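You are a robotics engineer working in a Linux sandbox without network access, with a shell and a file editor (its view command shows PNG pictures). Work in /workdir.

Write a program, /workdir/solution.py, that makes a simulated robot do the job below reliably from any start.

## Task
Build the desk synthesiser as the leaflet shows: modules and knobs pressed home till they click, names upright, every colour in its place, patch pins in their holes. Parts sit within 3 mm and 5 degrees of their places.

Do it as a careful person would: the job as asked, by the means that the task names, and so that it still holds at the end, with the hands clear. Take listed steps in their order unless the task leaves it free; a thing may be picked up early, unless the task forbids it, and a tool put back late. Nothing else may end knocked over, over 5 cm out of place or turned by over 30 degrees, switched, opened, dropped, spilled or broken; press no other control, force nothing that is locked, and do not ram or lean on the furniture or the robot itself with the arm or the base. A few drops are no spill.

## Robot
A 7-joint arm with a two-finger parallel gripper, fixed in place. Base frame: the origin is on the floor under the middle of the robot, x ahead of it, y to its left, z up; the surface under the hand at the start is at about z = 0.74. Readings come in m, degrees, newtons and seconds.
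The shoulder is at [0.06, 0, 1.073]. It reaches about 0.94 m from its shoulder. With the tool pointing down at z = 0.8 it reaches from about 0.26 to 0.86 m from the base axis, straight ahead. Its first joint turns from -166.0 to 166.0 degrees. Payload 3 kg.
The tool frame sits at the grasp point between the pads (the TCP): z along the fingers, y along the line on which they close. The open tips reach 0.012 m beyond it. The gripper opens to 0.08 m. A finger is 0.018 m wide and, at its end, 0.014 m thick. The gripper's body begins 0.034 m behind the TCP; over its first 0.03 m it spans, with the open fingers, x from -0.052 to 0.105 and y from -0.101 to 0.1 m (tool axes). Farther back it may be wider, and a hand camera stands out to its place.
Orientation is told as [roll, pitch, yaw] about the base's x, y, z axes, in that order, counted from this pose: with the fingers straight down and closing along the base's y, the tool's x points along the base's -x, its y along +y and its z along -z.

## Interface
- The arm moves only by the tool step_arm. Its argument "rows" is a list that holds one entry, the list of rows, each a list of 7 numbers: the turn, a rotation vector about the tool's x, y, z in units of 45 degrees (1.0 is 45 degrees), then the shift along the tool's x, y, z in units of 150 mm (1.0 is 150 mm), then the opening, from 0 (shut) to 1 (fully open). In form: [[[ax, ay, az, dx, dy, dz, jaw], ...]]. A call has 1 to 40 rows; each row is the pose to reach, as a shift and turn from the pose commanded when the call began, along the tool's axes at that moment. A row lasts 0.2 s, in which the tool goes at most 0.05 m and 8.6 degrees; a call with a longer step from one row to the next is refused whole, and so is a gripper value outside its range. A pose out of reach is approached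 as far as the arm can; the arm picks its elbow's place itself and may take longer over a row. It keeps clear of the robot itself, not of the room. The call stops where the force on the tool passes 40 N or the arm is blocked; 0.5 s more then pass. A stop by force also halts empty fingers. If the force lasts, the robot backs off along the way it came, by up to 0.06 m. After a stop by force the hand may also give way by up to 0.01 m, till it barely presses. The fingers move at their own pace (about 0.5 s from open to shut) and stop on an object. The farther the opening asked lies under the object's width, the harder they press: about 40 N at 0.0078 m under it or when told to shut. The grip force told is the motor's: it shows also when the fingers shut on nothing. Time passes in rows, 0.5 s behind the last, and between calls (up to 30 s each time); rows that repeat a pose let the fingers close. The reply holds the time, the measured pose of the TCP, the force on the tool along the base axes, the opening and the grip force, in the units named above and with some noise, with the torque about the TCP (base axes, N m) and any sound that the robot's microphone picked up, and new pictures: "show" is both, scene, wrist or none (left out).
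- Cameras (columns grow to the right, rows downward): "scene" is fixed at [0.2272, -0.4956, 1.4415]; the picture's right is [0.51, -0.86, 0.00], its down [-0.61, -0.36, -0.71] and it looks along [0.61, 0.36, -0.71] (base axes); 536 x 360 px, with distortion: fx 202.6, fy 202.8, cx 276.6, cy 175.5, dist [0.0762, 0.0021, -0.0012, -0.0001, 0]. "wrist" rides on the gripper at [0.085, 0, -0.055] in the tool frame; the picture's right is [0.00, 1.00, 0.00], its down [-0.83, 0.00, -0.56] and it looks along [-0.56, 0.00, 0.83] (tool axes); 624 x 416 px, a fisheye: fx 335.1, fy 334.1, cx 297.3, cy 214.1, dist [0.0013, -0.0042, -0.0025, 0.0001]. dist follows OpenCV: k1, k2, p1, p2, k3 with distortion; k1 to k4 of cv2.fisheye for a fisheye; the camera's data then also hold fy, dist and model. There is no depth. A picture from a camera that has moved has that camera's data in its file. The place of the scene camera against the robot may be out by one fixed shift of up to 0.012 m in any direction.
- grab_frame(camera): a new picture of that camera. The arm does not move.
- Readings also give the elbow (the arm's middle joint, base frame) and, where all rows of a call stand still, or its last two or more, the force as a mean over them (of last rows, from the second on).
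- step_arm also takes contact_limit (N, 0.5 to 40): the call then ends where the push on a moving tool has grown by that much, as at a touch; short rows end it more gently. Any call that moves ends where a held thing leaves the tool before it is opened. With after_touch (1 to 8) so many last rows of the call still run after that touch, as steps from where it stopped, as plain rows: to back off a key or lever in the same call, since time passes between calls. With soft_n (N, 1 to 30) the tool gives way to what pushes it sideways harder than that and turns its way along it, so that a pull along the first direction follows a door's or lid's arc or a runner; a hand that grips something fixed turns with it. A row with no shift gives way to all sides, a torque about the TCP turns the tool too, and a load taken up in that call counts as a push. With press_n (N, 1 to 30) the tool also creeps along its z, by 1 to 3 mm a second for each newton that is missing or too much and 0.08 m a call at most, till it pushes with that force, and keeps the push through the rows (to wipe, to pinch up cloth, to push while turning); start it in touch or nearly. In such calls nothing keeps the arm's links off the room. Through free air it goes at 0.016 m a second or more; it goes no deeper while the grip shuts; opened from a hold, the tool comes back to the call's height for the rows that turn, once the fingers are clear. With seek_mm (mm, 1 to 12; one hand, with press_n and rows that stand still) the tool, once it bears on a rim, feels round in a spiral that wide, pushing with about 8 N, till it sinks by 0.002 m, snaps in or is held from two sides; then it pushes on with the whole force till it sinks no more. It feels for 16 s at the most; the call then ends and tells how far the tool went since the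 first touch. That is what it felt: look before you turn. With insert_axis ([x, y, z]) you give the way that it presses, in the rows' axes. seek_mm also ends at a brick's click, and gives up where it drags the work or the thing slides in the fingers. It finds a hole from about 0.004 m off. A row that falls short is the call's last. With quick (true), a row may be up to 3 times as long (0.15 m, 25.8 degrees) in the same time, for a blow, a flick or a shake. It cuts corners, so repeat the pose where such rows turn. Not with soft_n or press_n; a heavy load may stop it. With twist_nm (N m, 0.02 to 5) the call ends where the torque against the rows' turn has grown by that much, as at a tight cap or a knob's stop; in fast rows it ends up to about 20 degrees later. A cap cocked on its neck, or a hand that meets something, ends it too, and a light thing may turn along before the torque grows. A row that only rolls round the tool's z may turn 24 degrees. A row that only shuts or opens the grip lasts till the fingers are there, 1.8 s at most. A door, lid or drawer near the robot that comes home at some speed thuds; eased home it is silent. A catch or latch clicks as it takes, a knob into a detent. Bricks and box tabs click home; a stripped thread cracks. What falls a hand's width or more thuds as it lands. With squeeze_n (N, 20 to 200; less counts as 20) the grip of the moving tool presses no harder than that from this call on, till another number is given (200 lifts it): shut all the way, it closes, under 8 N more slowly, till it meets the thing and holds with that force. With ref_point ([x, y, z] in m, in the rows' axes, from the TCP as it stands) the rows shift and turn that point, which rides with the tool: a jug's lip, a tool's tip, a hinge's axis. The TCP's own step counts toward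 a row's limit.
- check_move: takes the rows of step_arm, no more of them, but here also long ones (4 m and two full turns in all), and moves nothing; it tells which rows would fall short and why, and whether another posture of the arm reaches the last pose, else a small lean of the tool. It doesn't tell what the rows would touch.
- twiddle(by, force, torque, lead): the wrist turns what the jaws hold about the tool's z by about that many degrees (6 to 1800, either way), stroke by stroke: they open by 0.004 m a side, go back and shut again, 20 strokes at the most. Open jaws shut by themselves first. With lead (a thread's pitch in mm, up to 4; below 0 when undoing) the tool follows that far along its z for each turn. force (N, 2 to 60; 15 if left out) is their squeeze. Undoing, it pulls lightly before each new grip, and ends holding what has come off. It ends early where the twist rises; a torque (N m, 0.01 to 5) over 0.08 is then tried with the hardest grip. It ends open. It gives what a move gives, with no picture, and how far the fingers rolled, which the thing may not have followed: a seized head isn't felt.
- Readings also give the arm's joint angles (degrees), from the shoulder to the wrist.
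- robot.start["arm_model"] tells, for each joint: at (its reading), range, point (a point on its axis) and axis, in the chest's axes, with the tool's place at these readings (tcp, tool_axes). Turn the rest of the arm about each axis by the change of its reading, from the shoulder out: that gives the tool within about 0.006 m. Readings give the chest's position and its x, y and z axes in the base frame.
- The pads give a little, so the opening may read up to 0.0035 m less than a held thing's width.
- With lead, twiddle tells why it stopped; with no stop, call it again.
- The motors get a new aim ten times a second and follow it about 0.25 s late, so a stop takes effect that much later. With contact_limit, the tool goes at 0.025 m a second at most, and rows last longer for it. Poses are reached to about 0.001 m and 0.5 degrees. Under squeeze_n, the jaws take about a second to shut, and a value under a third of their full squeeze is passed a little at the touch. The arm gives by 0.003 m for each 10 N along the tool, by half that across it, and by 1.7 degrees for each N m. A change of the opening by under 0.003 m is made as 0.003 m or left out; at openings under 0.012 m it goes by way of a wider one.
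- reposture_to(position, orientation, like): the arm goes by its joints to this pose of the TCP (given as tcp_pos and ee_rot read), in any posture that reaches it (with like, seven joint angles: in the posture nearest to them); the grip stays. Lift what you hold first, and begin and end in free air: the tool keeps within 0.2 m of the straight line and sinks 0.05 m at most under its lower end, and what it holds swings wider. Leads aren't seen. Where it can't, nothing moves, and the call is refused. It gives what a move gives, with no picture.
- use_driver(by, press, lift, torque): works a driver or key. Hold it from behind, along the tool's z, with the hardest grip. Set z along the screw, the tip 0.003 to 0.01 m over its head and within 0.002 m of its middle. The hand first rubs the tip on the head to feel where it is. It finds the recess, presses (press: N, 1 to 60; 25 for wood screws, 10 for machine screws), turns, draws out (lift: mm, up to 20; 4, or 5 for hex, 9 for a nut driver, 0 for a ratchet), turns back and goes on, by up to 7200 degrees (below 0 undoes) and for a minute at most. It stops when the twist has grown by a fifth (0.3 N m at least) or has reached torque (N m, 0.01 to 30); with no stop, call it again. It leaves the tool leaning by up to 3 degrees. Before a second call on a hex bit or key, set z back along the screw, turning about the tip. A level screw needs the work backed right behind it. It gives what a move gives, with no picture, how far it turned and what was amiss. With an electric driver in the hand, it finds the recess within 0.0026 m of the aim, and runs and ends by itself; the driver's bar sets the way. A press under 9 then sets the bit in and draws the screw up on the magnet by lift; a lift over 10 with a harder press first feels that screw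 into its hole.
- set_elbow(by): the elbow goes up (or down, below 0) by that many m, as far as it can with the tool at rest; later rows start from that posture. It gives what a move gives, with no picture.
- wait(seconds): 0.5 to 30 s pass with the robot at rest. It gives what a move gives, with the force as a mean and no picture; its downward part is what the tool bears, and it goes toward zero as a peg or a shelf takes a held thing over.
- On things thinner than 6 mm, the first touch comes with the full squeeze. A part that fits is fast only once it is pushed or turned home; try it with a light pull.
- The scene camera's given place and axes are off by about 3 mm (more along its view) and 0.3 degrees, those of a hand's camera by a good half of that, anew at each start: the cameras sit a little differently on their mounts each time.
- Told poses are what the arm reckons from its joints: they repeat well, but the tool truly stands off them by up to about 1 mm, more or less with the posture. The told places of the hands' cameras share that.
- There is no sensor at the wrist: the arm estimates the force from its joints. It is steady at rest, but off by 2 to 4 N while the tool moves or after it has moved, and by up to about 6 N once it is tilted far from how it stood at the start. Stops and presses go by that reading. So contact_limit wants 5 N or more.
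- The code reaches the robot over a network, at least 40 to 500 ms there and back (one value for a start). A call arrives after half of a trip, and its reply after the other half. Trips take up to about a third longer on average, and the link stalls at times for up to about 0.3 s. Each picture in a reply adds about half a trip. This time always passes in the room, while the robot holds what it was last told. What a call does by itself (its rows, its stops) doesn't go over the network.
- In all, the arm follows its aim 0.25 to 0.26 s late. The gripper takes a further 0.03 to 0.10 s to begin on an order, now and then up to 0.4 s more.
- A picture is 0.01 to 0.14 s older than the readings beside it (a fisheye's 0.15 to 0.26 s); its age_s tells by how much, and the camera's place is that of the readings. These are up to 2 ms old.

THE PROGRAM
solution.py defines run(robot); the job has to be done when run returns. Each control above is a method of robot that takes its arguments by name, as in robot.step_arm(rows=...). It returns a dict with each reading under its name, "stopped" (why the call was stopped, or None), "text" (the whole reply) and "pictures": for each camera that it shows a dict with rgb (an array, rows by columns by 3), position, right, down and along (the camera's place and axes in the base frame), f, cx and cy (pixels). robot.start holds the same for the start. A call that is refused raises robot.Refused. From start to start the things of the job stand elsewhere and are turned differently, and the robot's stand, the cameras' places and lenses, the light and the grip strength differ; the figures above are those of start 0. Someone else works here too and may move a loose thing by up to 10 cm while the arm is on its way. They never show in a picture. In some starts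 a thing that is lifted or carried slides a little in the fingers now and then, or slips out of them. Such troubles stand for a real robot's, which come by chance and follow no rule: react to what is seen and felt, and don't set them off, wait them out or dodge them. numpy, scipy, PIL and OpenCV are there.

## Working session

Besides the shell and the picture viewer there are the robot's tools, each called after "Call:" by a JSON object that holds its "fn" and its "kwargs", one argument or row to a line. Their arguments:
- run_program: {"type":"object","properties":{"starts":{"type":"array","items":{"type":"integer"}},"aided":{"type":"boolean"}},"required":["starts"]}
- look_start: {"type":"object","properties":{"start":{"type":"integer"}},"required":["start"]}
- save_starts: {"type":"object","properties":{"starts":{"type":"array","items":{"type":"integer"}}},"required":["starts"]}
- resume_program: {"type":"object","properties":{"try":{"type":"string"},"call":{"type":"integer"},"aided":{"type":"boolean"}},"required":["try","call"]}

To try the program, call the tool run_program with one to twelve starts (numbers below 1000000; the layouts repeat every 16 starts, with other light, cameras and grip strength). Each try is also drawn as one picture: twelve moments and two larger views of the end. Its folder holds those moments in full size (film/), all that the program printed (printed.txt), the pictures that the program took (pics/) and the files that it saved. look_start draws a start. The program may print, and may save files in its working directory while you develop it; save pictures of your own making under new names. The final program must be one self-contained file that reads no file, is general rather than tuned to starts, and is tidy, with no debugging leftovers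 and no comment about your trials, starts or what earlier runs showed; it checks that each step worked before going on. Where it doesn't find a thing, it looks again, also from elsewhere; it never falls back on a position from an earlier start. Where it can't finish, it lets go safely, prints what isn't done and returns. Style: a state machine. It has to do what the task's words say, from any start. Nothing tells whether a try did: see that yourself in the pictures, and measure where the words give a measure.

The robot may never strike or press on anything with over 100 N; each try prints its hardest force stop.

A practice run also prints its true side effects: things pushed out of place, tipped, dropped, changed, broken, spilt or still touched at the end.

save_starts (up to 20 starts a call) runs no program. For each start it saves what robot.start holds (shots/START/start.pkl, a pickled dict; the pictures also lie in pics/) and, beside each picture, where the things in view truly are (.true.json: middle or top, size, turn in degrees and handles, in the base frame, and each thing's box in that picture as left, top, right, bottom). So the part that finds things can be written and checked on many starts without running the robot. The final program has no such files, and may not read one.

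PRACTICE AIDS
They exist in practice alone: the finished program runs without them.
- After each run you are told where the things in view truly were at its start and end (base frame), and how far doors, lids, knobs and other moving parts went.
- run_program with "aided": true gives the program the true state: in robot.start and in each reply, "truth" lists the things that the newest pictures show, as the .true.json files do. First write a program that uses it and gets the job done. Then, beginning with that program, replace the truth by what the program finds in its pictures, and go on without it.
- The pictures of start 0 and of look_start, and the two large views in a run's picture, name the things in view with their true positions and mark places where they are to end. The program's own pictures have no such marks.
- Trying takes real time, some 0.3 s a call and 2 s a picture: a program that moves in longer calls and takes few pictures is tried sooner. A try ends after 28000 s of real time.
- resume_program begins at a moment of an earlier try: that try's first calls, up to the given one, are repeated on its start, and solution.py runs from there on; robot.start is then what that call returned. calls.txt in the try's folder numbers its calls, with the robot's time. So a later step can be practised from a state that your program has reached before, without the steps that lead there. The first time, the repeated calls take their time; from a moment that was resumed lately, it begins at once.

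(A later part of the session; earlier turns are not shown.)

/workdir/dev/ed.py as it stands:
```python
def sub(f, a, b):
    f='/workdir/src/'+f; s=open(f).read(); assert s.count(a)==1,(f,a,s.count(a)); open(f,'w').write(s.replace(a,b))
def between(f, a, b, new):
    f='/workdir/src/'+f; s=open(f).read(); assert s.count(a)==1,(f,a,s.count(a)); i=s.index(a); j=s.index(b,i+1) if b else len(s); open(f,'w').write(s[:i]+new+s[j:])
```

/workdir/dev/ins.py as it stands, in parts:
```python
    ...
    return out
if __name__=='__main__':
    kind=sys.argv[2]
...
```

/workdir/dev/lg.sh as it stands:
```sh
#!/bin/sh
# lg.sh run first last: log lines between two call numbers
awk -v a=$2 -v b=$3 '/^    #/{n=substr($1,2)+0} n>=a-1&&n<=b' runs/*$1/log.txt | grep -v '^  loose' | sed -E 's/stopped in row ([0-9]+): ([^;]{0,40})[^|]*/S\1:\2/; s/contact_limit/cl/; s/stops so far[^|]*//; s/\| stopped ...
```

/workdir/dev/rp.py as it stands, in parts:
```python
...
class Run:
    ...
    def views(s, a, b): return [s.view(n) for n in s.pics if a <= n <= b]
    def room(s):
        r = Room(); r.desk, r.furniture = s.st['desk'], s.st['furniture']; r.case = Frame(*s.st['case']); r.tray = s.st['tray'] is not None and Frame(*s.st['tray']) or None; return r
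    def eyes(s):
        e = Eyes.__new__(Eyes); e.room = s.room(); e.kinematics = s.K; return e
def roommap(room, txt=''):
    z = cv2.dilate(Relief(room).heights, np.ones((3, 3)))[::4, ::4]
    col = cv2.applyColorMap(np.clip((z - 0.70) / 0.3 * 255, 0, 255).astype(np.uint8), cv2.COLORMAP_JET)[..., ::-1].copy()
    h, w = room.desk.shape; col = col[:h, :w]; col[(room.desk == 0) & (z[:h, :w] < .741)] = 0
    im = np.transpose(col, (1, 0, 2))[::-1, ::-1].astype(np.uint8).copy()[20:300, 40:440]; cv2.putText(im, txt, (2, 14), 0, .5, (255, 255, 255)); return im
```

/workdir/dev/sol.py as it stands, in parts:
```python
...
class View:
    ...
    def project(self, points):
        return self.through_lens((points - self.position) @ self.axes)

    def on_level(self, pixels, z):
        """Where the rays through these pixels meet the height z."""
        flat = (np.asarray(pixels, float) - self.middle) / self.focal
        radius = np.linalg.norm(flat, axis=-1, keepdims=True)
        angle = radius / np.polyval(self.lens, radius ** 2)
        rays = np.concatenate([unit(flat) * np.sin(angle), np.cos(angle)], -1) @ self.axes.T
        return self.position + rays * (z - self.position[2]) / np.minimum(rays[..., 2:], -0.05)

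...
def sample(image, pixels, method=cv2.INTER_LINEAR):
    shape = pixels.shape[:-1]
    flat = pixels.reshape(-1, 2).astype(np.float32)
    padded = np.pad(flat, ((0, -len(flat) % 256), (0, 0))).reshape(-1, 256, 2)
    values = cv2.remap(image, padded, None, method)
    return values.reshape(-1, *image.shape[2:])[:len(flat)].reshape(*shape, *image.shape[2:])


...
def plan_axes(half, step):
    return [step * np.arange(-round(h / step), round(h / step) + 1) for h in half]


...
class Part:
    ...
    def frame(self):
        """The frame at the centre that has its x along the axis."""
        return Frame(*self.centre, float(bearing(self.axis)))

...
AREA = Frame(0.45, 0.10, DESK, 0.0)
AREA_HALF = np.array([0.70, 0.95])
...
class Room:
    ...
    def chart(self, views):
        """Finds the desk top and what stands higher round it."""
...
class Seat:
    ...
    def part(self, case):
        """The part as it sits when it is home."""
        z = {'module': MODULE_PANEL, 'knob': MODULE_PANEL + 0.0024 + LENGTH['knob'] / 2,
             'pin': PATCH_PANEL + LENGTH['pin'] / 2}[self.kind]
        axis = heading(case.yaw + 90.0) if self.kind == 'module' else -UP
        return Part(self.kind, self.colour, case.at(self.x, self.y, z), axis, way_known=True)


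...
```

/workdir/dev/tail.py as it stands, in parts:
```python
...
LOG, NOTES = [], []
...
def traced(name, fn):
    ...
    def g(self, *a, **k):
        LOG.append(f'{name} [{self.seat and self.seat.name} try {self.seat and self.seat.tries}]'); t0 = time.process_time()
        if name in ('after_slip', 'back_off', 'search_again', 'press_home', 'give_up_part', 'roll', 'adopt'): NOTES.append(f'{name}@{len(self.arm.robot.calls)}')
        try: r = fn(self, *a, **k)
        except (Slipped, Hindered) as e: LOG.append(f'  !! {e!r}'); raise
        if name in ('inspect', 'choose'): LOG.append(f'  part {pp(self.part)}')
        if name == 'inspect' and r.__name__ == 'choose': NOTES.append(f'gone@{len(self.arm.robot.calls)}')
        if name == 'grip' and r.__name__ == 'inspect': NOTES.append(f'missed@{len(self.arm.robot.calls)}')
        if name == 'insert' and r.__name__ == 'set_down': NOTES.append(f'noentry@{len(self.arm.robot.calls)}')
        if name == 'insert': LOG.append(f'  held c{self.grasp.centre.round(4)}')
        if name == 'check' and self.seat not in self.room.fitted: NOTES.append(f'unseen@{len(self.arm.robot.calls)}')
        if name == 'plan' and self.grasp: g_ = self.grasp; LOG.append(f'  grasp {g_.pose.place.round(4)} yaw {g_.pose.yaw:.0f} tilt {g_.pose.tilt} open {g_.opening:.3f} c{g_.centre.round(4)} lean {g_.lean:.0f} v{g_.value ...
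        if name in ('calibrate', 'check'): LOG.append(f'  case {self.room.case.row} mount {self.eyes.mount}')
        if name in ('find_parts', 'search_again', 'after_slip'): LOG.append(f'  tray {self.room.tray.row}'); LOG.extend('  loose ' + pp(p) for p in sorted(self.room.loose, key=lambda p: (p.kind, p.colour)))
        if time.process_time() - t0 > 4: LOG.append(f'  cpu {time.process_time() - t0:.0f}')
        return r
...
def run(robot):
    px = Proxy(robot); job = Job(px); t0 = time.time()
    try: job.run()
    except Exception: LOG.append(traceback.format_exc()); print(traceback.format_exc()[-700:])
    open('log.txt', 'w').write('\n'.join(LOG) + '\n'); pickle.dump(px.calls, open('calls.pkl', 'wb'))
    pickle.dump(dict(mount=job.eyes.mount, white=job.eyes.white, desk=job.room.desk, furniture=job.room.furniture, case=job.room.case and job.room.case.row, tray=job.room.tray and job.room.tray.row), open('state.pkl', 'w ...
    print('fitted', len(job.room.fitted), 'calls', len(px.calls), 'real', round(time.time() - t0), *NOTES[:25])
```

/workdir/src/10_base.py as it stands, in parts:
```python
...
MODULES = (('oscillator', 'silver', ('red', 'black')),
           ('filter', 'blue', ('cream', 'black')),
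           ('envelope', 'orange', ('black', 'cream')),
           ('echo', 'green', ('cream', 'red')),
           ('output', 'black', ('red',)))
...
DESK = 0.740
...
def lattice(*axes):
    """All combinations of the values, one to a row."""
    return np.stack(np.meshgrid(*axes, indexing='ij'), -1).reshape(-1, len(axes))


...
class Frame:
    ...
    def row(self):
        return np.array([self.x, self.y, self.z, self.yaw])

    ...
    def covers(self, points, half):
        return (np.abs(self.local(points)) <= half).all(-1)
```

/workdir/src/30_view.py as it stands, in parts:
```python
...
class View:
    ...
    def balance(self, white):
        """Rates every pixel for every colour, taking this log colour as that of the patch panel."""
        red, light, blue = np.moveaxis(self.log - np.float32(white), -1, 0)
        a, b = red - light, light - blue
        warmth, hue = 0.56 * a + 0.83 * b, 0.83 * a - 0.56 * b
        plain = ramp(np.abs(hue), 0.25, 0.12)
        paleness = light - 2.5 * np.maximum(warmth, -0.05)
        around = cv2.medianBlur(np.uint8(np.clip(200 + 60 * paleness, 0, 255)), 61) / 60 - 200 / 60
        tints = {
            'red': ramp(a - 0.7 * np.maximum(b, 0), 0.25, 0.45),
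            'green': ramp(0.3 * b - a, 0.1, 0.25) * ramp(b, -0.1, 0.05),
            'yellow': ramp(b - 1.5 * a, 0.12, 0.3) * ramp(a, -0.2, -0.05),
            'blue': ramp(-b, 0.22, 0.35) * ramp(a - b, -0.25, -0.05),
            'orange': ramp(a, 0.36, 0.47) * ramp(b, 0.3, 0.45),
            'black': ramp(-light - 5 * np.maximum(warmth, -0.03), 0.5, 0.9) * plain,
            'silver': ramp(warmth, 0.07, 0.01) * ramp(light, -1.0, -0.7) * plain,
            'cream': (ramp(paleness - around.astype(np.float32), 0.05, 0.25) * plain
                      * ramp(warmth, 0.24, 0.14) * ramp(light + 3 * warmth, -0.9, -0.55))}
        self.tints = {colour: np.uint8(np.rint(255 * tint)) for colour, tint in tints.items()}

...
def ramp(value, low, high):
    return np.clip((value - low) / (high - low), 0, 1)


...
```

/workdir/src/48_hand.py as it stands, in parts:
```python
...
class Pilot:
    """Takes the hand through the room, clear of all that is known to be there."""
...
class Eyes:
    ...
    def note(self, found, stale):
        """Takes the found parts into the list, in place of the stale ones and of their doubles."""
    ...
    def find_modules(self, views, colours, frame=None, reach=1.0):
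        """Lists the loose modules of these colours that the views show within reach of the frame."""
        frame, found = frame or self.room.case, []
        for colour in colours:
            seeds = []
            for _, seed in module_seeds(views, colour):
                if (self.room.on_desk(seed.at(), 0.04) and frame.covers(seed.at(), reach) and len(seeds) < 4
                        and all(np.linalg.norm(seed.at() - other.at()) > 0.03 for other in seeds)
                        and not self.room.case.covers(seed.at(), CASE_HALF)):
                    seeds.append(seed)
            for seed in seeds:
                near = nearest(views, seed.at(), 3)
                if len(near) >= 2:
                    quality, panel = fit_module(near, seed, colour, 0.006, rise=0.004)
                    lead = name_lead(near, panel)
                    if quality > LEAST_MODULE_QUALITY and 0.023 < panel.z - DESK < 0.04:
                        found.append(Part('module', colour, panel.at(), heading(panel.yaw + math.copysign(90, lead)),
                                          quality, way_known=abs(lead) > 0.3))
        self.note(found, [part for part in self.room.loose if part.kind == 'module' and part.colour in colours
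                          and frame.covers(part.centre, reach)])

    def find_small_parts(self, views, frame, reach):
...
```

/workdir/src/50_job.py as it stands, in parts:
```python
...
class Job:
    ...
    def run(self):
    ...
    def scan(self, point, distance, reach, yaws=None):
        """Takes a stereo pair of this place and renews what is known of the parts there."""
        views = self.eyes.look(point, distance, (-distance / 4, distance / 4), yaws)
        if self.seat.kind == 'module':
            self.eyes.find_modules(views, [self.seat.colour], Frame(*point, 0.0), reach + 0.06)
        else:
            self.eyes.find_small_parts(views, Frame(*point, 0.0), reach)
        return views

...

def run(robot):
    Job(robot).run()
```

```bash
cd /workdir/dev; python3 - <<'E'
from ed import *
sub('30_view.py','plain = ramp(np.abs(hue), 0.25, 0.12)','plain = ramp(np.abs(hue), 0.25, 0.12) * ramp(warmth, -0.4, -0.27)')
sub('48_hand.py','''        self.note(found, [part for part in self.room.loose if part.kind == 'module' and part.colour in colours
                          and frame.covers(part.centre, reach)])
''','''        self.note(found, [part for part in self.room.loose if part.kind == 'module' and frame.covers(part.centre, 0.05)])
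''')
sub('50_job.py','self.eyes.find_modules(views, [self.seat.colour], Frame','self.eyes.find_modules(views, self.wanted_modules, Frame')
E
cd ..; sed -i "s/    if name == 'insert': LOG.append(f'  held c{self.grasp.centre.round(4)}')/    if name == 'insert': LOG.append(f'  held off{self.grasp.offset.round(4)}')/" dev/tail.py
python3 - <<'E'
s=open('/workdir/dev/tail.py').read()
s=s.replace("'real', round(time.time() - t0),","'real', round(time.time() - t0), 'MB', __import__('resource').getrusage(0).ru_maxrss // 1024, 'pops', job.arm.pops,")
s=s.replace("def run(robot):\n","_unwind = Pilot.unwind\ndef _u(self, goal): NOTES.append(f'unwind@{len(self.arm.robot.calls)}'); return _unwind(self, goal)\nPilot.unwind = _u\ndef run(robot):\n")
open('/workdir/dev/tail.py','w').write(s)
E
sh dev/build.sh dbg; cd dev; cat > t_survey.py <<'E'
from rp import *
import resource
for st in sys.argv[1:]:
    R=Run(st); L=open(R.d+'log.txt').read().split('\n'); i=[k for k,l in enumerate(L) if l.startswith('find_parts')][0]
    n=int(L[i+1].split()[0][1:]); V=R.views(1,n-2); e=R.eyes(); t=time.time()
    e.room.chart(V); t1=time.time(); e.find_modules(V,[m[1] for m in MODULES])
    print(st,len(V),round(t1-t),round(time.time()-t1),resource.getrusage(0).ru_maxrss//1024,[(p.colour,round(p.quality,2)) for p in e.room.loose])
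E
python3 t_survey.py 017_start49 017_start54 017_start59 017_start50 017_start51 017_start53 017_start56
```

```text
017_start49 14 3 7 266 [('blue', 0.74), ('green', 0.74), ('silver', 0.68), ('orange', 0.67), ('black', 0.6)]
017_start54 14 3 7 390 [('silver', 0.69), ('green', 0.68), ('blue', 0.66), ('orange', 0.63), ('black', 0.62)]
017_start59 14 3 7 395 [('silver', 0.71), ('blue', 0.71), ('green', 0.64)]
017_start50 14 3 8 398 [('green', 0.78), ('orange', 0.7), ('blue', 0.62), ('black', 0.62), ('silver', 0.61)]
017_start51 14 3 8 398 [('green', 0.76), ('blue', 0.75), ('silver', 0.73), ('orange', 0.72)]
017_start53 14 3 7 398 [('green', 0.77), ('blue', 0.74), ('silver', 0.69), ('black', 0.59), ('orange', 0.58)]
017_start56 14 3 7 399 [('green', 0.71), ('blue', 0.71), ('orange', 0.7), ('silver', 0.67), ('black', 0.62)]
```

Call:
{"fn": "run_program", "kwargs": {
  "starts": [64,68,71,73,74,76,77,78,79]
}}

```text
start 64: the program ran to its end; ended at 940 s after 387 calls; force stops 0; side effects: none; picture: runs/018_start64/film.png
truly, at the start (base frame, m): synthesiser case middle [0.468, 0.357, 0.762], turned -142.0 degrees; patch pin middle [0.766, 0.284, 0.746], turned 30.0 degrees; patch pin middle [0.868, 0.085, 0.746], turned -34.0 degrees; patch pin middle [0.859, 0.167, 0.746], turned -140.0 degrees; patch pin middle [0.861, 0.208, 0.746], turned 16.0 degrees; oscillator module middle [0.324, 0.59, 0.769], turned -48.0 degrees; filter module middle [0.264, 0.434, 0.769], turned -48.0 degrees; envelope module middle [0.274, 0.646, 0.769], turned -48.0 degrees; echo module middle [0.163, 0.544, 0.769], turned -48.0 degrees; output module middle [0.375, 0.535, 0.769], turned -48.0 degrees; round knob middle [0.624, 0.225, 0.748], turned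 118.0 degrees; round knob middle [0.668, 0.053, 0.754], turned 45.0 degrees; round knob middle [0.616, 0.001, 0.754], turned -123.0 degrees; round knob middle [0.507, 0.128, 0.748], turned 110.0 degrees; round knob middle [0.669, -0.079, 0.748], turned -90.0 degrees; round knob middle [0.812, 0.026, 0.748], turned -101.0 degrees
truly, at the end (base frame, m): synthesiser case middle [0.467, 0.356, 0.762], turned -142.0 degrees; patch pin middle [0.411, 0.285, 0.783], turned 153.0 degrees; patch pin middle [0.366, 0.306, 0.783], turned 129.0 degrees; patch pin middle [0.318, 0.297, 0.783], turned -154.0 degrees; patch pin middle [0.359, 0.245, 0.783], turned 122.0 degrees; patch pin middle [0.37, 0.337, 0.783], turned 23.0 degrees; oscillator module middle [0.579, 0.444, 0.777], turned -142.0 degrees; filter module middle [0.543, 0.415, 0.777], turned -142.0 degrees; envelope module middle [0.507, 0.387, 0.777], turned -142.0 degrees; echo module middle [0.47, 0.359, 0.777], turned -142.0 degrees; output module middle [0.434, 0.331, 0.777], turned -142.0 degrees; round knob middle [0.6, 0.417, 0.793], turned 105.0 degrees; round knob middle [0.528, 0.36, 0.793], turned 37.0 degrees; round knob middle [0.491, 0.332, 0.793], turned -160.0 degrees; round knob middle [0.522, 0.442, 0.793], turned 89.0 degrees; round knob middle [0.559, 0.47, 0.793], turned -80.0 degrees
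Not done: the red pin in C2.
fitted 19 calls 388 real 1449 MB 327 pops 2 search_again@152 missed@253 gone@256 gone@258 search_again@258 give_up_part@262 gone@264 search_again@264 give_up_part@269 give_up_part@271 give_up_part@273 give_up_part@275 give_up_part@277 roll@279 missed@290 give_up_part@292 give_up_part@316 give_up_part@320

start 68: the program ran to its end; ended at 837 s after 350 calls; force stops 0; side effects: none; picture: runs/018_start68/film.png
truly, at the start (base frame, m): synthesiser case middle [0.494, 0.369, 0.762], turned -44.0 degrees; patch pin middle [0.718, 0.281, 0.752], turned 135.0 degrees; patch pin middle [0.788, 0.076, 0.746], turned -144.0 degrees; patch pin middle [0.73, 0.173, 0.752], turned 57.0 degrees; patch pin middle [0.707, 0.445, 0.746], turned 37.0 degrees; patch pin middle [0.848, 0.213, 0.752], turned 37.0 degrees; patch pin middle [0.733, 0.327, 0.756], turned -146.0 degrees; oscillator module middle [0.315, 0.661, 0.769], turned -45.0 degrees; filter module middle [0.262, 0.502, 0.769], turned -45.0 degrees; envelope module middle [0.262, 0.714, 0.769], turned -45.0 degrees; echo module middle [0.161, 0.571, 0.769], turned 14.0 degrees; output module middle [0.368, 0.608, 0.769], turned -45.0 degrees; round knob middle [0.646, 0.204, 0.754], turned -10.0 degrees; round knob middle [0.668, 0.124, 0.754], turned 45.0 degrees; round knob middle [0.672, 0.069, 0.754], turned 88.0 degrees; round knob middle [0.504, 0.182, 0.748], turned 170.0 degrees
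truly, at the end (base frame, m): synthesiser case middle [0.494, 0.368, 0.762], turned -44.0 degrees; patch pin middle [0.589, 0.278, 0.783], turned -118.0 degrees; patch pin middle [0.572, 0.324, 0.783], turned -152.0 degrees; patch pin middle [0.559, 0.277, 0.783], turned 167.0 degrees; patch pin middle [0.575, 0.23, 0.783], turned -120.0 degrees; patch pin middle [0.62, 0.279, 0.783], turned 118.0 degrees; patch pin middle [0.527, 0.276, 0.783], turned -89.0 degrees; oscillator module middle [0.391, 0.466, 0.777], turned -44.0 degrees; filter module middle [0.424, 0.435, 0.777], turned -44.0 degrees; envelope module middle [0.458, 0.403, 0.777], turned -44.0 degrees; echo module middle [0.491, 0.371, 0.777], turned -44.0 degrees; output module middle [0.524, 0.339, 0.777], turned -44.0 degrees; round knob middle [0.468, 0.347, 0.793], turned 0.0 degrees; round knob middle [0.368, 0.442, 0.793], turned 60.0 degrees; round knob middle [0.514, 0.396, 0.793], turned 105.0 degrees; round knob middle [0.481, 0.427, 0.793], turned 173.0 degrees
fitted 20 calls 351 real 1280 MB 328 pops 1 after_slip@48

start 71: the program ran to its end; ended at 1206 s after 401 calls; force stops 1, the hardest at 40 N; side effects: none; picture: runs/018_start71/film.png
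truly, at the start (base frame, m): synthesiser case middle [0.309, 0.431, 0.762], turned 51.0 degrees; patch pin middle [0.581, 0.285, 0.752], turned 135.0 degrees; patch pin middle [0.66, 0.068, 0.746], turned 122.0 degrees; patch pin middle [0.658, 0.142, 0.756], turned 151.0 degrees; patch pin middle [0.546, 0.396, 0.746], turned -8.0 degrees; patch pin middle [0.679, 0.205, 0.764], turned -45.0 degrees; patch pin middle [0.506, 0.367, 0.746], turned 136.0 degrees; oscillator module middle [0.202, 0.7, 0.769], turned -44.0 degrees; filter module middle [0.151, 0.54, 0.769], turned -44.0 degrees; envelope module middle [0.148, 0.752, 0.769], turned -44.0 degrees; echo module middle [0.042, 0.622, 0.769], turned -41.0 degrees; output module middle [0.256, 0.647, 0.769], turned -44.0 degrees; round knob middle [0.446, 0.098, 0.754], turned 29.0 degrees; round knob middle [0.532, 0.036, 0.754], turned 163.0 degrees; round knob middle [0.732, 0.17, 0.748], turned 37.0 degrees; round knob middle [0.451, 0.219, 0.748], turned -6.0 degrees
truly, at the end (base frame, m): synthesiser case middle [0.309, 0.431, 0.762], turned 51.0 degrees; patch pin middle [0.39, 0.534, 0.783], turned -112.0 degrees; patch pin middle [0.347, 0.513, 0.783], turned -28.0 degrees; patch pin middle [0.394, 0.503, 0.783], turned -125.0 degrees; patch pin middle [0.439, 0.523, 0.783], turned 174.0 degrees; patch pin middle [0.387, 0.565, 0.783], turned -23.0 degrees; patch pin middle [0.398, 0.472, 0.783], turned -99.0 degrees; oscillator module middle [0.202, 0.7, 0.769], turned -44.0 degrees; filter module middle [0.249, 0.356, 0.777], turned 51.0 degrees; envelope module middle [0.148, 0.752, 0.769], turned -44.0 degrees; echo module middle [0.306, 0.427, 0.777], turned 51.0 degrees; output module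 middle [0.256, 0.647, 0.769], turned -44.0 degrees; round knob middle [0.333, 0.406, 0.793], turned 8.0 degrees; round knob middle [0.275, 0.334, 0.793], turned -117.0 degrees; round knob middle [0.28, 0.449, 0.793], turned -57.0 degrees; round knob middle [0.451, 0.219, 0.748], turned -6.0 degrees
truly, parts that move: kitchen scale tare button slides from 0 (shut) to 2 (open) mm: -0 at the start, -0 to -0 on the way, -0 at the end; toaster browning dial turns from 0 (shut) to 250 (open) degrees: 100 at the start, 100 to 100 on the way, 100 at the end
Not done: the oscillator module.
Not done: the envelope module.
Not done: the output module.
Not done: the upper knob of the oscillator module.
Not done: the lower knob of the oscillator module.
Not done: the upper knob of the envelope module.
Not done: the lower knob of the envelope module.
Not done: the upper knob of the output module.
fitted 12 calls 402 real 1806 MB 354 pops 0 give_up_part@29 give_up_part@31 give_up_part@33 give_up_part@35 give_up_part@37 search_again@37 search_again@58 give_up_part@96 give_up_part@99 give_up_part@101 gone@103 search_again@103 give_up_part@107 give_up_part@109 give_up_part@111 gone@113 search_again@113 gone@120 search_again@120 give_up_part@126 search_again@126 give_up_part@145 give_up_part@147 give_up_part@149 give_up_part@151

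start 73: the program ran to its end; ended at 1258 s after 399 calls; force stops 0; side effects: none; picture: runs/018_start73/film.png
truly, at the start (base frame, m): synthesiser case middle [0.685, -0.069, 0.762], turned 8.0 degrees; patch pin middle [0.836, -0.379, 0.746], turned -9.0 degrees; patch pin middle [0.725, -0.385, 0.764], turned -90.0 degrees; patch pin middle [0.665, -0.454, 0.746], turned -87.0 degrees; patch pin middle [0.86, -0.269, 0.746], turned -92.0 degrees; patch pin middle [0.655, -0.318, 0.752], turned -172.0 degrees; oscillator module middle [0.74, 0.295, 0.769], turned -90.0 degrees; filter module middle [0.653, 0.094, 0.763], turned 124.0 degrees; envelope module middle [0.74, 0.37, 0.769], turned -90.0 degrees; echo module middle [0.585, 0.346, 0.769], turned -88.0 degrees; output module middle [0.74, 0.22, 0.769], turned -90.0 degrees; round knob middle [0.61, -0.204, 0.748], turned 7.0 degrees; round knob middle [0.627, -0.355, 0.754], turned -171.0 degrees; round knob middle [0.56, -0.385, 0.754], turned 0.0 degrees; round knob middle [0.535, -0.203, 0.748], turned -7.0 degrees; round knob middle [0.532, -0.334, 0.754], turned 68.0 degrees
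truly, at the end (base frame, m): synthesiser case middle [0.685, -0.069, 0.762], turned 8.0 degrees; patch pin middle [0.816, -0.052, 0.783], turned -43.0 degrees; patch pin middle [0.77, -0.035, 0.783], turned -83.0 degrees; patch pin middle [0.844, -0.092, 0.783], turned 137.0 degrees; patch pin middle [0.797, -0.076, 0.783], turned -172.0 degrees; patch pin middle [0.835, -0.027, 0.783], turned -9.0 degrees; patch pin middle [0.778, -0.101, 0.783], turned 169.0 degrees; oscillator module middle [0.543, -0.08, 0.792], turned 8.0 degrees; filter module middle [0.59, -0.082, 0.777], turned 7.0 degrees; envelope module middle [0.636, -0.076, 0.777], turned 8.0 degrees; echo module middle [0.681, -0.07, 0.777], turned 8.0 degrees; output module middle [0.727, -0.064, 0.777], turned 8.0 degrees; round knob middle [0.61, -0.204, 0.748], turned 7.0 degrees; round knob middle [0.594, -0.116, 0.793], turned 143.0 degrees; round knob middle [0.64, -0.11, 0.793], turned 46.0 degrees; round knob middle [0.535, -0.203, 0.748], turned -7.0 degrees
truly, parts that move: kitchen scale tare button slides from 0 (shut) to 2 (open) mm: -0 at the start, -0 to -0 on the way, -0 at the end
Not done: the oscillator module.
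Not done: the upper knob of the oscillator module.
Not done: the lower knob of the oscillator module.
fitted 17 calls 400 real 1804 MB 328 pops 1 after_slip@34 search_again@38 search_again@59 search_again@84 unwind@342 give_up_part@357 unwind@359 give_up_part@374

start 74: the program ran to its end; ended at 791 s after 328 calls; force stops 0; side effects: none; picture: runs/018_start74/film.png
truly, at the start (base frame, m): synthesiser case middle [0.441, 0.335, 0.762], turned -50.0 degrees; patch pin middle [0.705, 0.067, 0.752], turned 64.0 degrees; patch pin middle [0.73, 0.018, 0.746], turned -101.0 degrees; patch pin middle [0.732, 0.263, 0.746], turned -178.0 degrees; patch pin middle [0.75, 0.134, 0.764], turned -45.0 degrees; patch pin middle [0.661, 0.315, 0.746], turned 0.0 degrees; oscillator module middle [0.252, 0.599, 0.769], turned -48.0 degrees; filter module middle [0.192, 0.443, 0.769], turned -48.0 degrees; envelope module middle [0.201, 0.655, 0.769], turned -48.0 degrees; echo module middle [0.127, 0.503, 0.769], turned 157.0 degrees; output module middle [0.303, 0.544, 0.769], turned -48.0 degrees; round knob middle [0.49, 0.125, 0.748], turned 128.0 degrees; round knob middle [0.598, 0.053, 0.754], turned 45.0 degrees; round knob middle [0.598, -0.018, 0.754], turned 45.0 degrees; round knob middle [0.447, 0.082, 0.748], turned 88.0 degrees; round knob middle [0.574, 0.014, 0.754], turned 13.0 degrees
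truly, at the end (base frame, m): synthesiser case middle [0.44, 0.334, 0.762], turned -49.0 degrees; patch pin middle [0.526, 0.234, 0.783], turned 120.0 degrees; patch pin middle [0.514, 0.282, 0.783], turned -130.0 degrees; patch pin middle [0.507, 0.189, 0.783], turned -135.0 degrees; patch pin middle [0.496, 0.236, 0.783], turned 99.0 degrees; patch pin middle [0.557, 0.231, 0.783], turned -125.0 degrees; patch pin middle [0.464, 0.238, 0.783], turned 63.0 degrees; oscillator module middle [0.348, 0.442, 0.777], turned -50.0 degrees; filter module middle [0.378, 0.407, 0.777], turned -49.0 degrees; envelope module middle [0.408, 0.372, 0.777], turned -49.0 degrees; echo module middle [0.438, 0.337, 0.777], turned -49.0 degrees; output module middle [0.468, 0.302, 0.777], turned -49.0 degrees; round knob middle [0.412, 0.315, 0.793], turned 125.0 degrees; round knob middle [0.322, 0.42, 0.793], turned 56.0 degrees; round knob middle [0.464, 0.359, 0.793], turned 56.0 degrees; round knob middle [0.434, 0.394, 0.793], turned 83.0 degrees
truly, parts that move: kitchen scale tare button slides from 0 (shut) to 2 (open) mm: -0 at the start, -0 to -0 on the way, -0 at the end
fitted 20 calls 329 real 1220 MB 326 pops 0

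start 76: the program ran to its end; ended at 949 s after 362 calls; force stops 0; side effects: none; picture: runs/018_start76/film.png
truly, at the start (base frame, m): synthesiser case middle [0.519, 0.405, 0.762], turned -46.0 degrees; patch pin middle [0.706, 0.432, 0.746], turned -73.0 degrees; patch pin middle [0.823, 0.123, 0.756], turned -75.0 degrees; patch pin middle [0.75, 0.205, 0.764], turned -45.0 degrees; patch pin middle [0.803, 0.324, 0.746], turned 25.0 degrees; patch pin middle [0.856, 0.204, 0.752], turned -44.0 degrees; patch pin middle [0.82, 0.278, 0.746], turned 17.0 degrees; oscillator module middle [0.32, 0.671, 0.769], turned -46.0 degrees; filter module middle [0.265, 0.513, 0.769], turned -46.0 degrees; envelope module middle [0.268, 0.725, 0.769], turned -46.0 degrees; echo module middle [0.203, 0.598, 0.769], turned -139.0 degrees; output module middle [0.372, 0.618, 0.769], turned -46.0 degrees; round knob middle [0.562, 0.197, 0.748], turned 57.0 degrees; round knob middle [0.666, 0.137, 0.754], turned 129.0 degrees; round knob middle [0.669, 0.023, 0.754], turned -44.0 degrees; round knob middle [0.626, 0.215, 0.748], turned 27.0 degrees
truly, at the end (base frame, m): synthesiser case middle [0.519, 0.405, 0.762], turned -46.0 degrees; patch pin middle [0.596, 0.356, 0.783], turned -107.0 degrees; patch pin middle [0.61, 0.31, 0.783], turned 124.0 degrees; patch pin middle [0.579, 0.31, 0.783], turned -46.0 degrees; patch pin middle [0.594, 0.263, 0.783], turned 92.0 degrees; patch pin middle [0.549, 0.311, 0.783], turned 74.0 degrees; patch pin middle [0.642, 0.308, 0.783], turned -120.0 degrees; oscillator module middle [0.421, 0.507, 0.777], turned -46.0 degrees; filter module middle [0.452, 0.474, 0.777], turned -46.0 degrees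; envelope module middle [0.484, 0.441, 0.777], turned -46.0 degrees; echo module middle [0.516, 0.408, 0.777], turned -46.0 degrees; output module middle [0.548, 0.374, 0.777], turned -46.0 degrees; round knob middle [0.445, 0.531, 0.793], turned -78.0 degrees; round knob middle [0.396, 0.483, 0.793], turned 142.0 degrees; round knob middle [0.541, 0.431, 0.793], turned -90.0 degrees; round knob middle [0.509, 0.464, 0.793], turned -21.0 degrees
fitted 20 calls 363 real 1444 MB 339 pops 0 noentry@102 missed@292 gone@295

start 77: the program ran to its end; ended at 936 s after 381 calls; force stops 0; side effects: none; picture: runs/018_start77/film.png
truly, at the start (base frame, m): synthesiser case middle [0.565, 0.35, 0.762], turned -44.0 degrees; patch pin middle [0.872, 0.261, 0.746], turned 53.0 degrees; patch pin middle [0.845, 0.099, 0.75], turned 50.0 degrees; patch pin middle [0.785, 0.17, 0.764], turned -45.0 degrees; patch pin middle [0.744, 0.352, 0.746], turned -85.0 degrees; patch pin middle [0.69, 0.013, 0.752], turned 100.0 degrees; patch pin middle [0.842, 0.319, 0.746], turned 147.0 degrees; oscillator module middle [0.35, 0.626, 0.769], turned -45.0 degrees; filter module middle [0.297, 0.467, 0.769], turned -45.0 degrees; envelope module middle [0.297, 0.679, 0.769], turned -45.0 degrees; echo module middle [0.233, 0.537, 0.769], turned -63.0 degrees; output module middle [0.403, 0.573, 0.769], turned -45.0 degrees; round knob middle [0.673, 0.159, 0.754], turned 114.0 degrees; round knob middle [0.704, 0.088, 0.754], turned 45.0 degrees; round knob middle [0.906, 0.131, 0.748], turned -137.0 degrees; round knob middle [0.576, 0.195, 0.748], turned 114.0 degrees
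truly, at the end (base frame, m): synthesiser case middle [0.565, 0.349, 0.762], turned -43.0 degrees; patch pin middle [0.644, 0.305, 0.783], turned -108.0 degrees; patch pin middle [0.661, 0.259, 0.783], turned -145.0 degrees; patch pin middle [0.63, 0.258, 0.783], turned -43.0 degrees; patch pin middle [0.647, 0.211, 0.783], turned -158.0 degrees; patch pin middle [0.692, 0.259, 0.783], turned -60.0 degrees; patch pin middle [0.598, 0.257, 0.783], turned 123.0 degrees; oscillator module middle [0.461, 0.446, 0.777], turned -43.0 degrees; filter module middle [0.495, 0.415, 0.777], turned -43.0 degrees; envelope module middle [0.528, 0.383, 0.777], turned -43.0 degrees; echo module middle [0.562, 0.352, 0.777], turned -43.0 degrees; output module middle [0.595, 0.32, 0.777], turned -43.0 degrees; round knob middle [0.484, 0.471, 0.793], turned 113.0 degrees; round knob middle [0.438, 0.421, 0.793], turned 62.0 degrees; round knob middle [0.518, 0.439, 0.793], turned 19.0 degrees; round knob middle [0.551, 0.408, 0.793], turned 120.0 degrees
fitted 20 calls 382 real 1549 MB 338 pops 0 gone@190 noentry@340

start 78: the program ran to its end; ended at 948 s after 357 calls; force stops 0; side effects: none; picture: runs/018_start78/film.png
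truly, at the start (base frame, m): synthesiser case middle [0.531, 0.344, 0.762], turned -132.0 degrees; patch pin middle [0.8, 0.3, 0.746], turned 130.0 degrees; patch pin middle [0.844, -0.016, 0.746], turned 71.0 degrees; patch pin middle [0.885, 0.03, 0.746], turned -59.0 degrees; patch pin middle [0.721, 0.267, 0.746], turned 178.0 degrees; patch pin middle [0.805, -0.028, 0.746], turned 150.0 degrees; patch pin middle [0.832, 0.277, 0.746], turned -99.0 degrees; oscillator module middle [0.409, 0.609, 0.769], turned -35.0 degrees; filter module middle [0.383, 0.443, 0.769], turned -35.0 degrees; envelope module middle [0.348, 0.652, 0.769], turned -35.0 degrees; echo module middle [0.31, 0.495, 0.769], turned -50.0 degrees; output module middle [0.47, 0.565, 0.769], turned -35.0 degrees; round knob middle [0.674, 0.121, 0.748], turned -153.0 degrees; round knob middle [0.739, 0.053, 0.754], turned 45.0 degrees; round knob middle [0.724, -0.036, 0.754], turned 144.0 degrees; round knob middle [0.601, 0.085, 0.748], turned 11.0 degrees
truly, at the end (base frame, m): synthesiser case middle [0.531, 0.344, 0.762], turned -132.0 degrees; patch pin middle [0.488, 0.264, 0.783], turned -103.0 degrees; patch pin middle [0.442, 0.247, 0.783], turned -116.0 degrees; patch pin middle [0.395, 0.26, 0.783], turned -142.0 degrees; patch pin middle [0.441, 0.278, 0.783], turned -171.0 degrees; patch pin middle [0.439, 0.309, 0.783], turned -176.0 degrees; patch pin middle [0.443, 0.216, 0.783], turned 21.0 degrees; oscillator module middle [0.627, 0.449, 0.777], turned -132.0 degrees; filter module middle [0.596, 0.415, 0.777], turned -132.0 degrees; envelope module middle [0.565, 0.381, 0.777], turned -132.0 degrees; echo module middle [0.534, 0.347, 0.777], turned -132.0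 degrees; output module middle [0.503, 0.313, 0.777], turned -133.0 degrees; round knob middle [0.528, 0.29, 0.793], turned -152.0 degrees; round knob middle [0.602, 0.472, 0.793], turned 33.0 degrees; round knob middle [0.54, 0.404, 0.793], turned -176.0 degrees; round knob middle [0.571, 0.438, 0.793], turned -31.0 degrees
fitted 20 calls 358 real 1504 MB 337 pops 1 unwind@321

start 79: the program ran to its end; ended at 1025 s after 379 calls; force stops 1, the hardest at 40 N; side effects: none; picture: runs/018_start79/film.png
truly, at the start (base frame, m): synthesiser case middle [0.64, -0.135, 0.762], turned -90.0 degrees; patch pin middle [0.743, -0.24, 0.746], turned -33.0 degrees; patch pin middle [0.626, -0.513, 0.754], turned -165.0 degrees; patch pin middle [0.648, -0.437, 0.752], turned 162.0 degrees; patch pin middle [0.751, -0.31, 0.746], turned -127.0 degrees; patch pin middle [0.774, -0.498, 0.756], turned 97.0 degrees; patch pin middle [0.831, -0.32, 0.746], turned 36.0 degrees; oscillator module middle [0.69, 0.195, 0.769], turned -90.0 degrees; filter module middle [0.54, 0.12, 0.769], turned -90.0 degrees; envelope module middle [0.69, 0.27, 0.769], turned -90.0 degrees; echo module middle [0.54, 0.27, 0.769], turned -90.0 degrees; output module middle [0.69, 0.12, 0.769], turned -90.0 degrees; round knob middle [0.574, -0.373, 0.754], turned -132.0 degrees; round knob middle [0.56, -0.435, 0.754], turned 0.0 degrees; round knob middle [0.503, -0.456, 0.754], turned -80.0 degrees; round knob middle [0.459, -0.301, 0.748], turned 29.0 degrees
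truly, at the end (base frame, m): synthesiser case middle [0.639, -0.136, 0.762], turned -90.0 degrees; patch pin middle [0.639, -0.267, 0.783], turned 148.0 degrees; patch pin middle [0.661, -0.223, 0.783], turned 154.0 degrees; patch pin middle [0.617, -0.245, 0.783], turned 90.0 degrees; patch pin middle [0.595, -0.289, 0.783], turned -166.0 degrees; patch pin middle [0.661, -0.289, 0.783], turned -50.0 degrees; patch pin middle [0.595, -0.223, 0.783], turned -135.0 degrees; oscillator module middle [0.638, 0.006, 0.777], turned -90.0 degrees; filter module middle [0.638, -0.04, 0.777], turned -90.0 degrees; envelope module middle [0.639, -0.086, 0.777], turned -90.0 degrees; echo module middle [0.639, -0.132, 0.777], turned -90.0 degrees; output module middle [0.639, -0.178, 0.777], turned -90.0 degrees; round knob middle [0.605, -0.132, 0.793], turned -86.0 degrees; round knob middle [0.604, 0.006, 0.793], turned 16.0 degrees; round knob middle [0.605, -0.086, 0.793], turned -94.0 degrees; round knob middle [0.604, -0.039, 0.793], turned 26.0 degrees
fitted 20 calls 380 real 1613 MB 336 pops 0 back_off@169 give_up_part@170 noentry@237 roll@322 roll@328 give_up_part@334
```

```bash
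cd /workdir; sh dev/lg.sh 018_start71 24 38 170 | head -40; cd dev; python3 - <<'E'
from rp import *
R=Run('018_start71'); V=R.views(27,28)
m=roommap(R.room(),'71'); m=cv2.resize(m,None,fx=624/m.shape[1],fy=624/m.shape[1],interpolation=cv2.INTER_NEAREST)[:416]
sc=cv2.resize(cv2.imread(R.d+'pics/000_scene.png')[...,::-1],(624,416))
im=np.vstack([np.hstack([v.rgb for v in V]),np.hstack([m,sc])]); cv2.imwrite('/workdir/v/a.png',im[...,::-1])
E
```

```text
    #23 step n13  PIC t106 [0.4918, 0.1087, 0.948] F[-2.0, -1.3, -0.3] w0.0799  
    #24 step n6  PIC t109 [0.6189, 0.2348, 0.9501] F[-0.4, -2.1, -0.2] w0.0799  
    #25 step n5  PIC t111 [0.7101, 0.3282, 0.9488] F[-1.6, -1.5, 0.7] w0.0799  
    #26 step n6  PIC t113 [0.5834, 0.2006, 0.9492] F[-1.3, -1.9, -0.3] w0.0799  
  tray [  0.565    0.1623   0.749  314.8297]
  cpu 29
choose [None try None]
  part silver module [0.2015 0.6997 0.7716] ax[-0.7  -0.72  0.  ] q0.63 f0
inspect [oscillator module try 0]
    #27 step n23  PIC t129 [0.2112, 0.6421, 0.9022] F[0.3, 1.3, 0.6] w0.0799  
    #28 step n8  PIC t131 [0.2384, 0.7466, 0.9808] F[0.4, 1.6, -0.8] w0.0799  
  part silver module [0.2025 0.7003 0.774 ] ax[0.7  0.72 0.  ] q0.78 f0
plan [oscillator module try 1]
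give_up_part [oscillator module try 1]
choose [oscillator module try 1]
  part silver module [0.2025 0.7003 0.774 ] ax[0.7  0.72 0.  ] q0.78 f1
inspect [oscillator module try 1]
    #29 step n9  PIC t135 [0.205, 0.6403, 0.9047] F[0.1, 0.6, 0.3] w0.0799  
    #30 step n8  PIC t138 [0.2437, 0.7443, 0.9822] F[-0.1, 0.6, -1.3] w0.0799  
  part silver module [0.2023 0.7    0.7738] ax[0.7  0.72 0.  ] q0.78 f1
plan [oscillator module try 2]
give_up_part [oscillator module try 2]
choose [oscillator module try 2]
  part silver module [0.2023 0.7    0.7738] ax[0.7  0.72 0.  ] q0.78 f2
inspect [oscillator module try 2]
    #31 step n10  PIC t142 [0.1844, 0.6429, 0.9825] F[1.3, 1.0, -0.2] w0.0799  
    #32 step n4  PIC t145 [0.2557, 0.7281, 0.9824] F[1.2, 1.7, 0.6] w0.0799  
  part silver module [0.2025 0.6998 0.7765] ax[0.7  0.72 0.  ] q0.78 f2
plan [oscillator module try 3]
give_up_part [oscillator module try 3]
choose [oscillator module try 3]
  part silver module [0.2025 0.6998 0.7765] ax[0.7  0.72 0.  ] q0.78 f3
inspect [oscillator module try 3]
    #33 step n9  PIC t149 [0.1949, 0.6402, 0.9081] F[1.4, 0.7, -1.3] w0.0799  
    #34 step n8  PIC t151 [0.251, 0.7356, 0.9817] F[0.9, 2.2, 0.5] w0.0799  
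  part silver module [0.2026 0.7001 0.7742] ax[0.7  0.72 0.  ] q0.77 f3
plan [oscillator module try 4]
give_up_part [oscillator module try 4]
choose [oscillator module try 4]
  part silver module [0.2026 0.7001 0.7742] ax[0.7  0.72 0.  ] q0.77 f4
```

View /workdir/v/a.png

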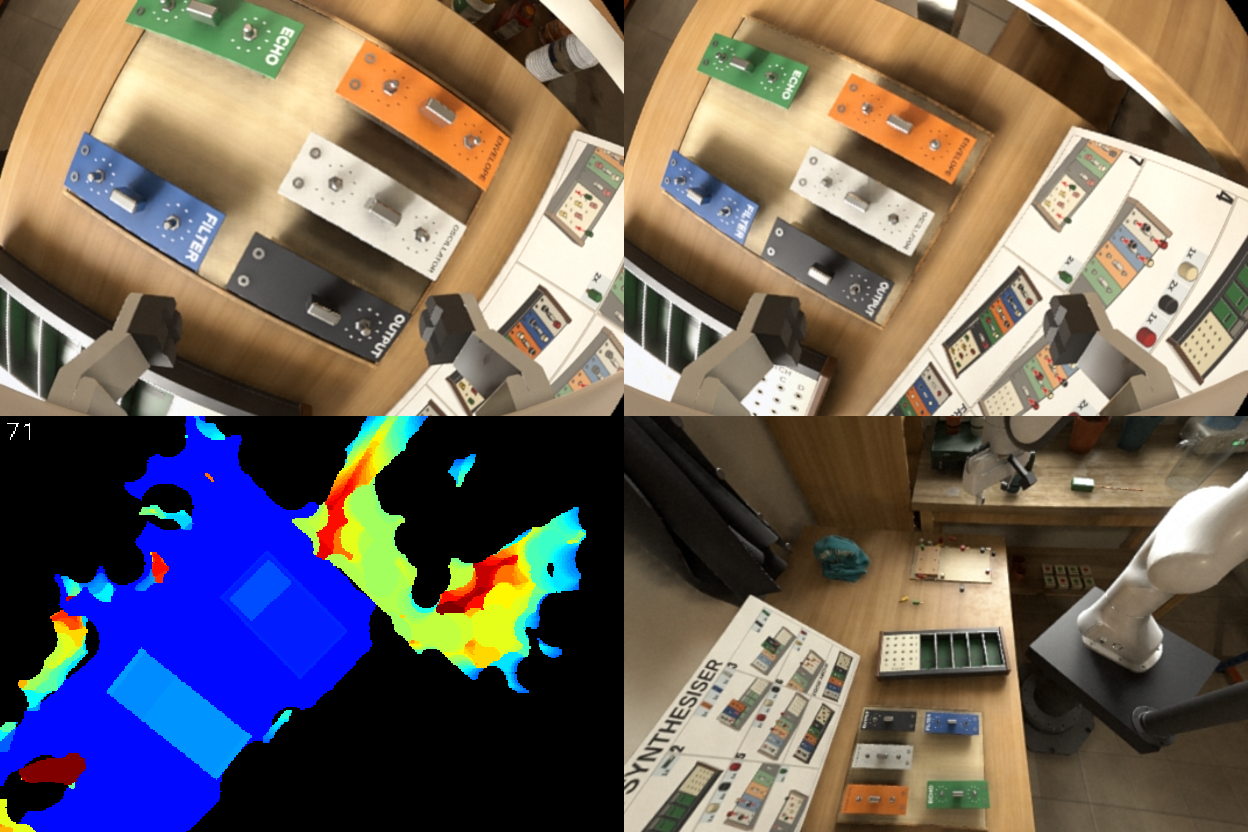

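```bash
cd /workdir/dev; python3 - <<'E'
from rp import *
ims=[]
for st in (64,68,71,73,74,76,77,78,79):
    R=Run(f'018_start{st}'); ims.append(roommap(R.room(),str(st)))
im=np.vstack([np.hstack(ims[i:i+3]) for i in (0,3,6)]); cv2.imwrite('/workdir/v/a.png',im[...,::-1])
E
```

```text
(no output)
```

View /workdir/v/a.png

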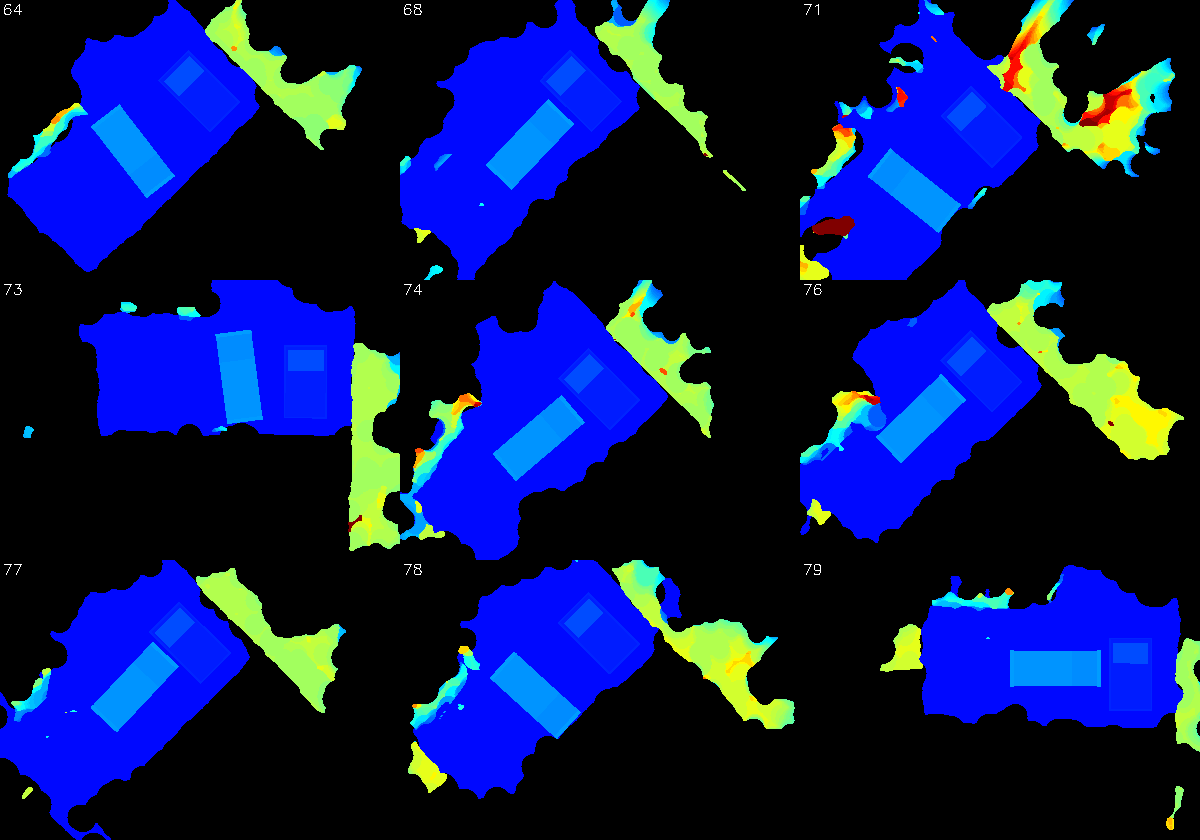

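```bash
cd /workdir/dev; cat > t_sw.py <<'E'
from rp import *
def vol(views, step=0.004):
    greys = [cv2.GaussianBlur(view.log.mean(2), (0, 0), 0.35 * step * view.focal[0] / (view.position[2] - DESK)) for view in views]
    Z=DESK + np.append(np.arange(-0.06, 0.14, 0.005), np.arange(0.14, 0.32, 0.01)); A=[];N=[]
    x, y = plan_axes(AREA_HALF, step)
    for z in Z:
        total, squares, count = np.zeros((3, len(y), len(x)), np.float32)
        for view, grey in zip(views, greys):
            height = view.position[2] - DESK
            aim = (view.on_level(view.middle - (0, 30), DESK) + view.position)[:2] / 2 - AREA.row[:2]
            columns, rows = (np.flatnonzero(np.abs(axis - at) < 1.1 * height) for axis, at in zip((x, y), aim))
            if min(len(columns), len(rows)) < 9 or z > DESK + 0.65 * height: continue
            window = np.s_[rows[0]:rows[-1] + 1, columns[0]:columns[-1] + 1]
            pixels = view.project(lattice(AREA.y + y[rows], AREA.x + x[columns], z)[:, [1, 0, 2]]).reshape(len(rows), len(columns), 2)
            plan = sample(grey, pixels); plan -= cv2.blur(plan, (7, 7))
            seen = cv2.erode(sample(view.clear, pixels, cv2.INTER_NEAREST), np.ones((7, 7)))
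            plan *= seen / np.sqrt(cv2.blur(plan * plan, (7, 7)) + 1e-5)
            total[window] += plan; squares[window] += plan * plan; count[window] += seen
        A.append(cv2.blur((total ** 2 - squares) / (count * (count - 1) + 2), (7, 7))); N.append(cv2.blur(count,(7,7)))
    return Z,np.array(A),np.array(N)
def survey(R):
    L=open(R.d+'log.txt').read().split('\n'); i=[k for k,l in enumerate(L) if l.startswith('find_parts')][0]
    ns=[int(l.split()[0][1:]) for l in L[i+1:i+14] if l.startswith('    #')]; V=R.views(1,ns[-1]); k=[v.name for v in V].index(max(v.name for v in V if v.name<ns[0]))
    return V[:k]+V[k+1:]
def show(a,lo,hi,mask=None):
    c=cv2.applyColorMap(np.clip((a-lo)/(hi-lo)*255,0,255).astype(np.uint8),cv2.COLORMAP_JET)[...,::-1].copy()
    if mask is not None: c[~mask]=0
    return np.transpose(c,(1,0,2))[::-1,::-1][20:300,40:440]
if __name__=='__main__':
    rows=[]
    for st in sys.argv[1:]:
        R=Run(st); Z,A,N=vol(survey(R)); k=A.argmax(0); tk=lambda X,k:np.take_along_axis(X,k[None],0)[0]
        k2=(A*N).argmax(0)
        rows.append(np.hstack([show(Z[k],.7,1.0,tk(A,k)>.3),show(tk(N,k),0,8,tk(A,k)>.3),show(Z[k2],.7,1.0,(tk(A,k2)>.2)&(tk(A*N,k2)>1.2))]))
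    cv2.imwrite('/workdir/v/a.png',np.vstack(rows)[...,::-1])
E
python3 t_sw.py 018_start71 018_start68 018_start78
```

```text
(no output)
```

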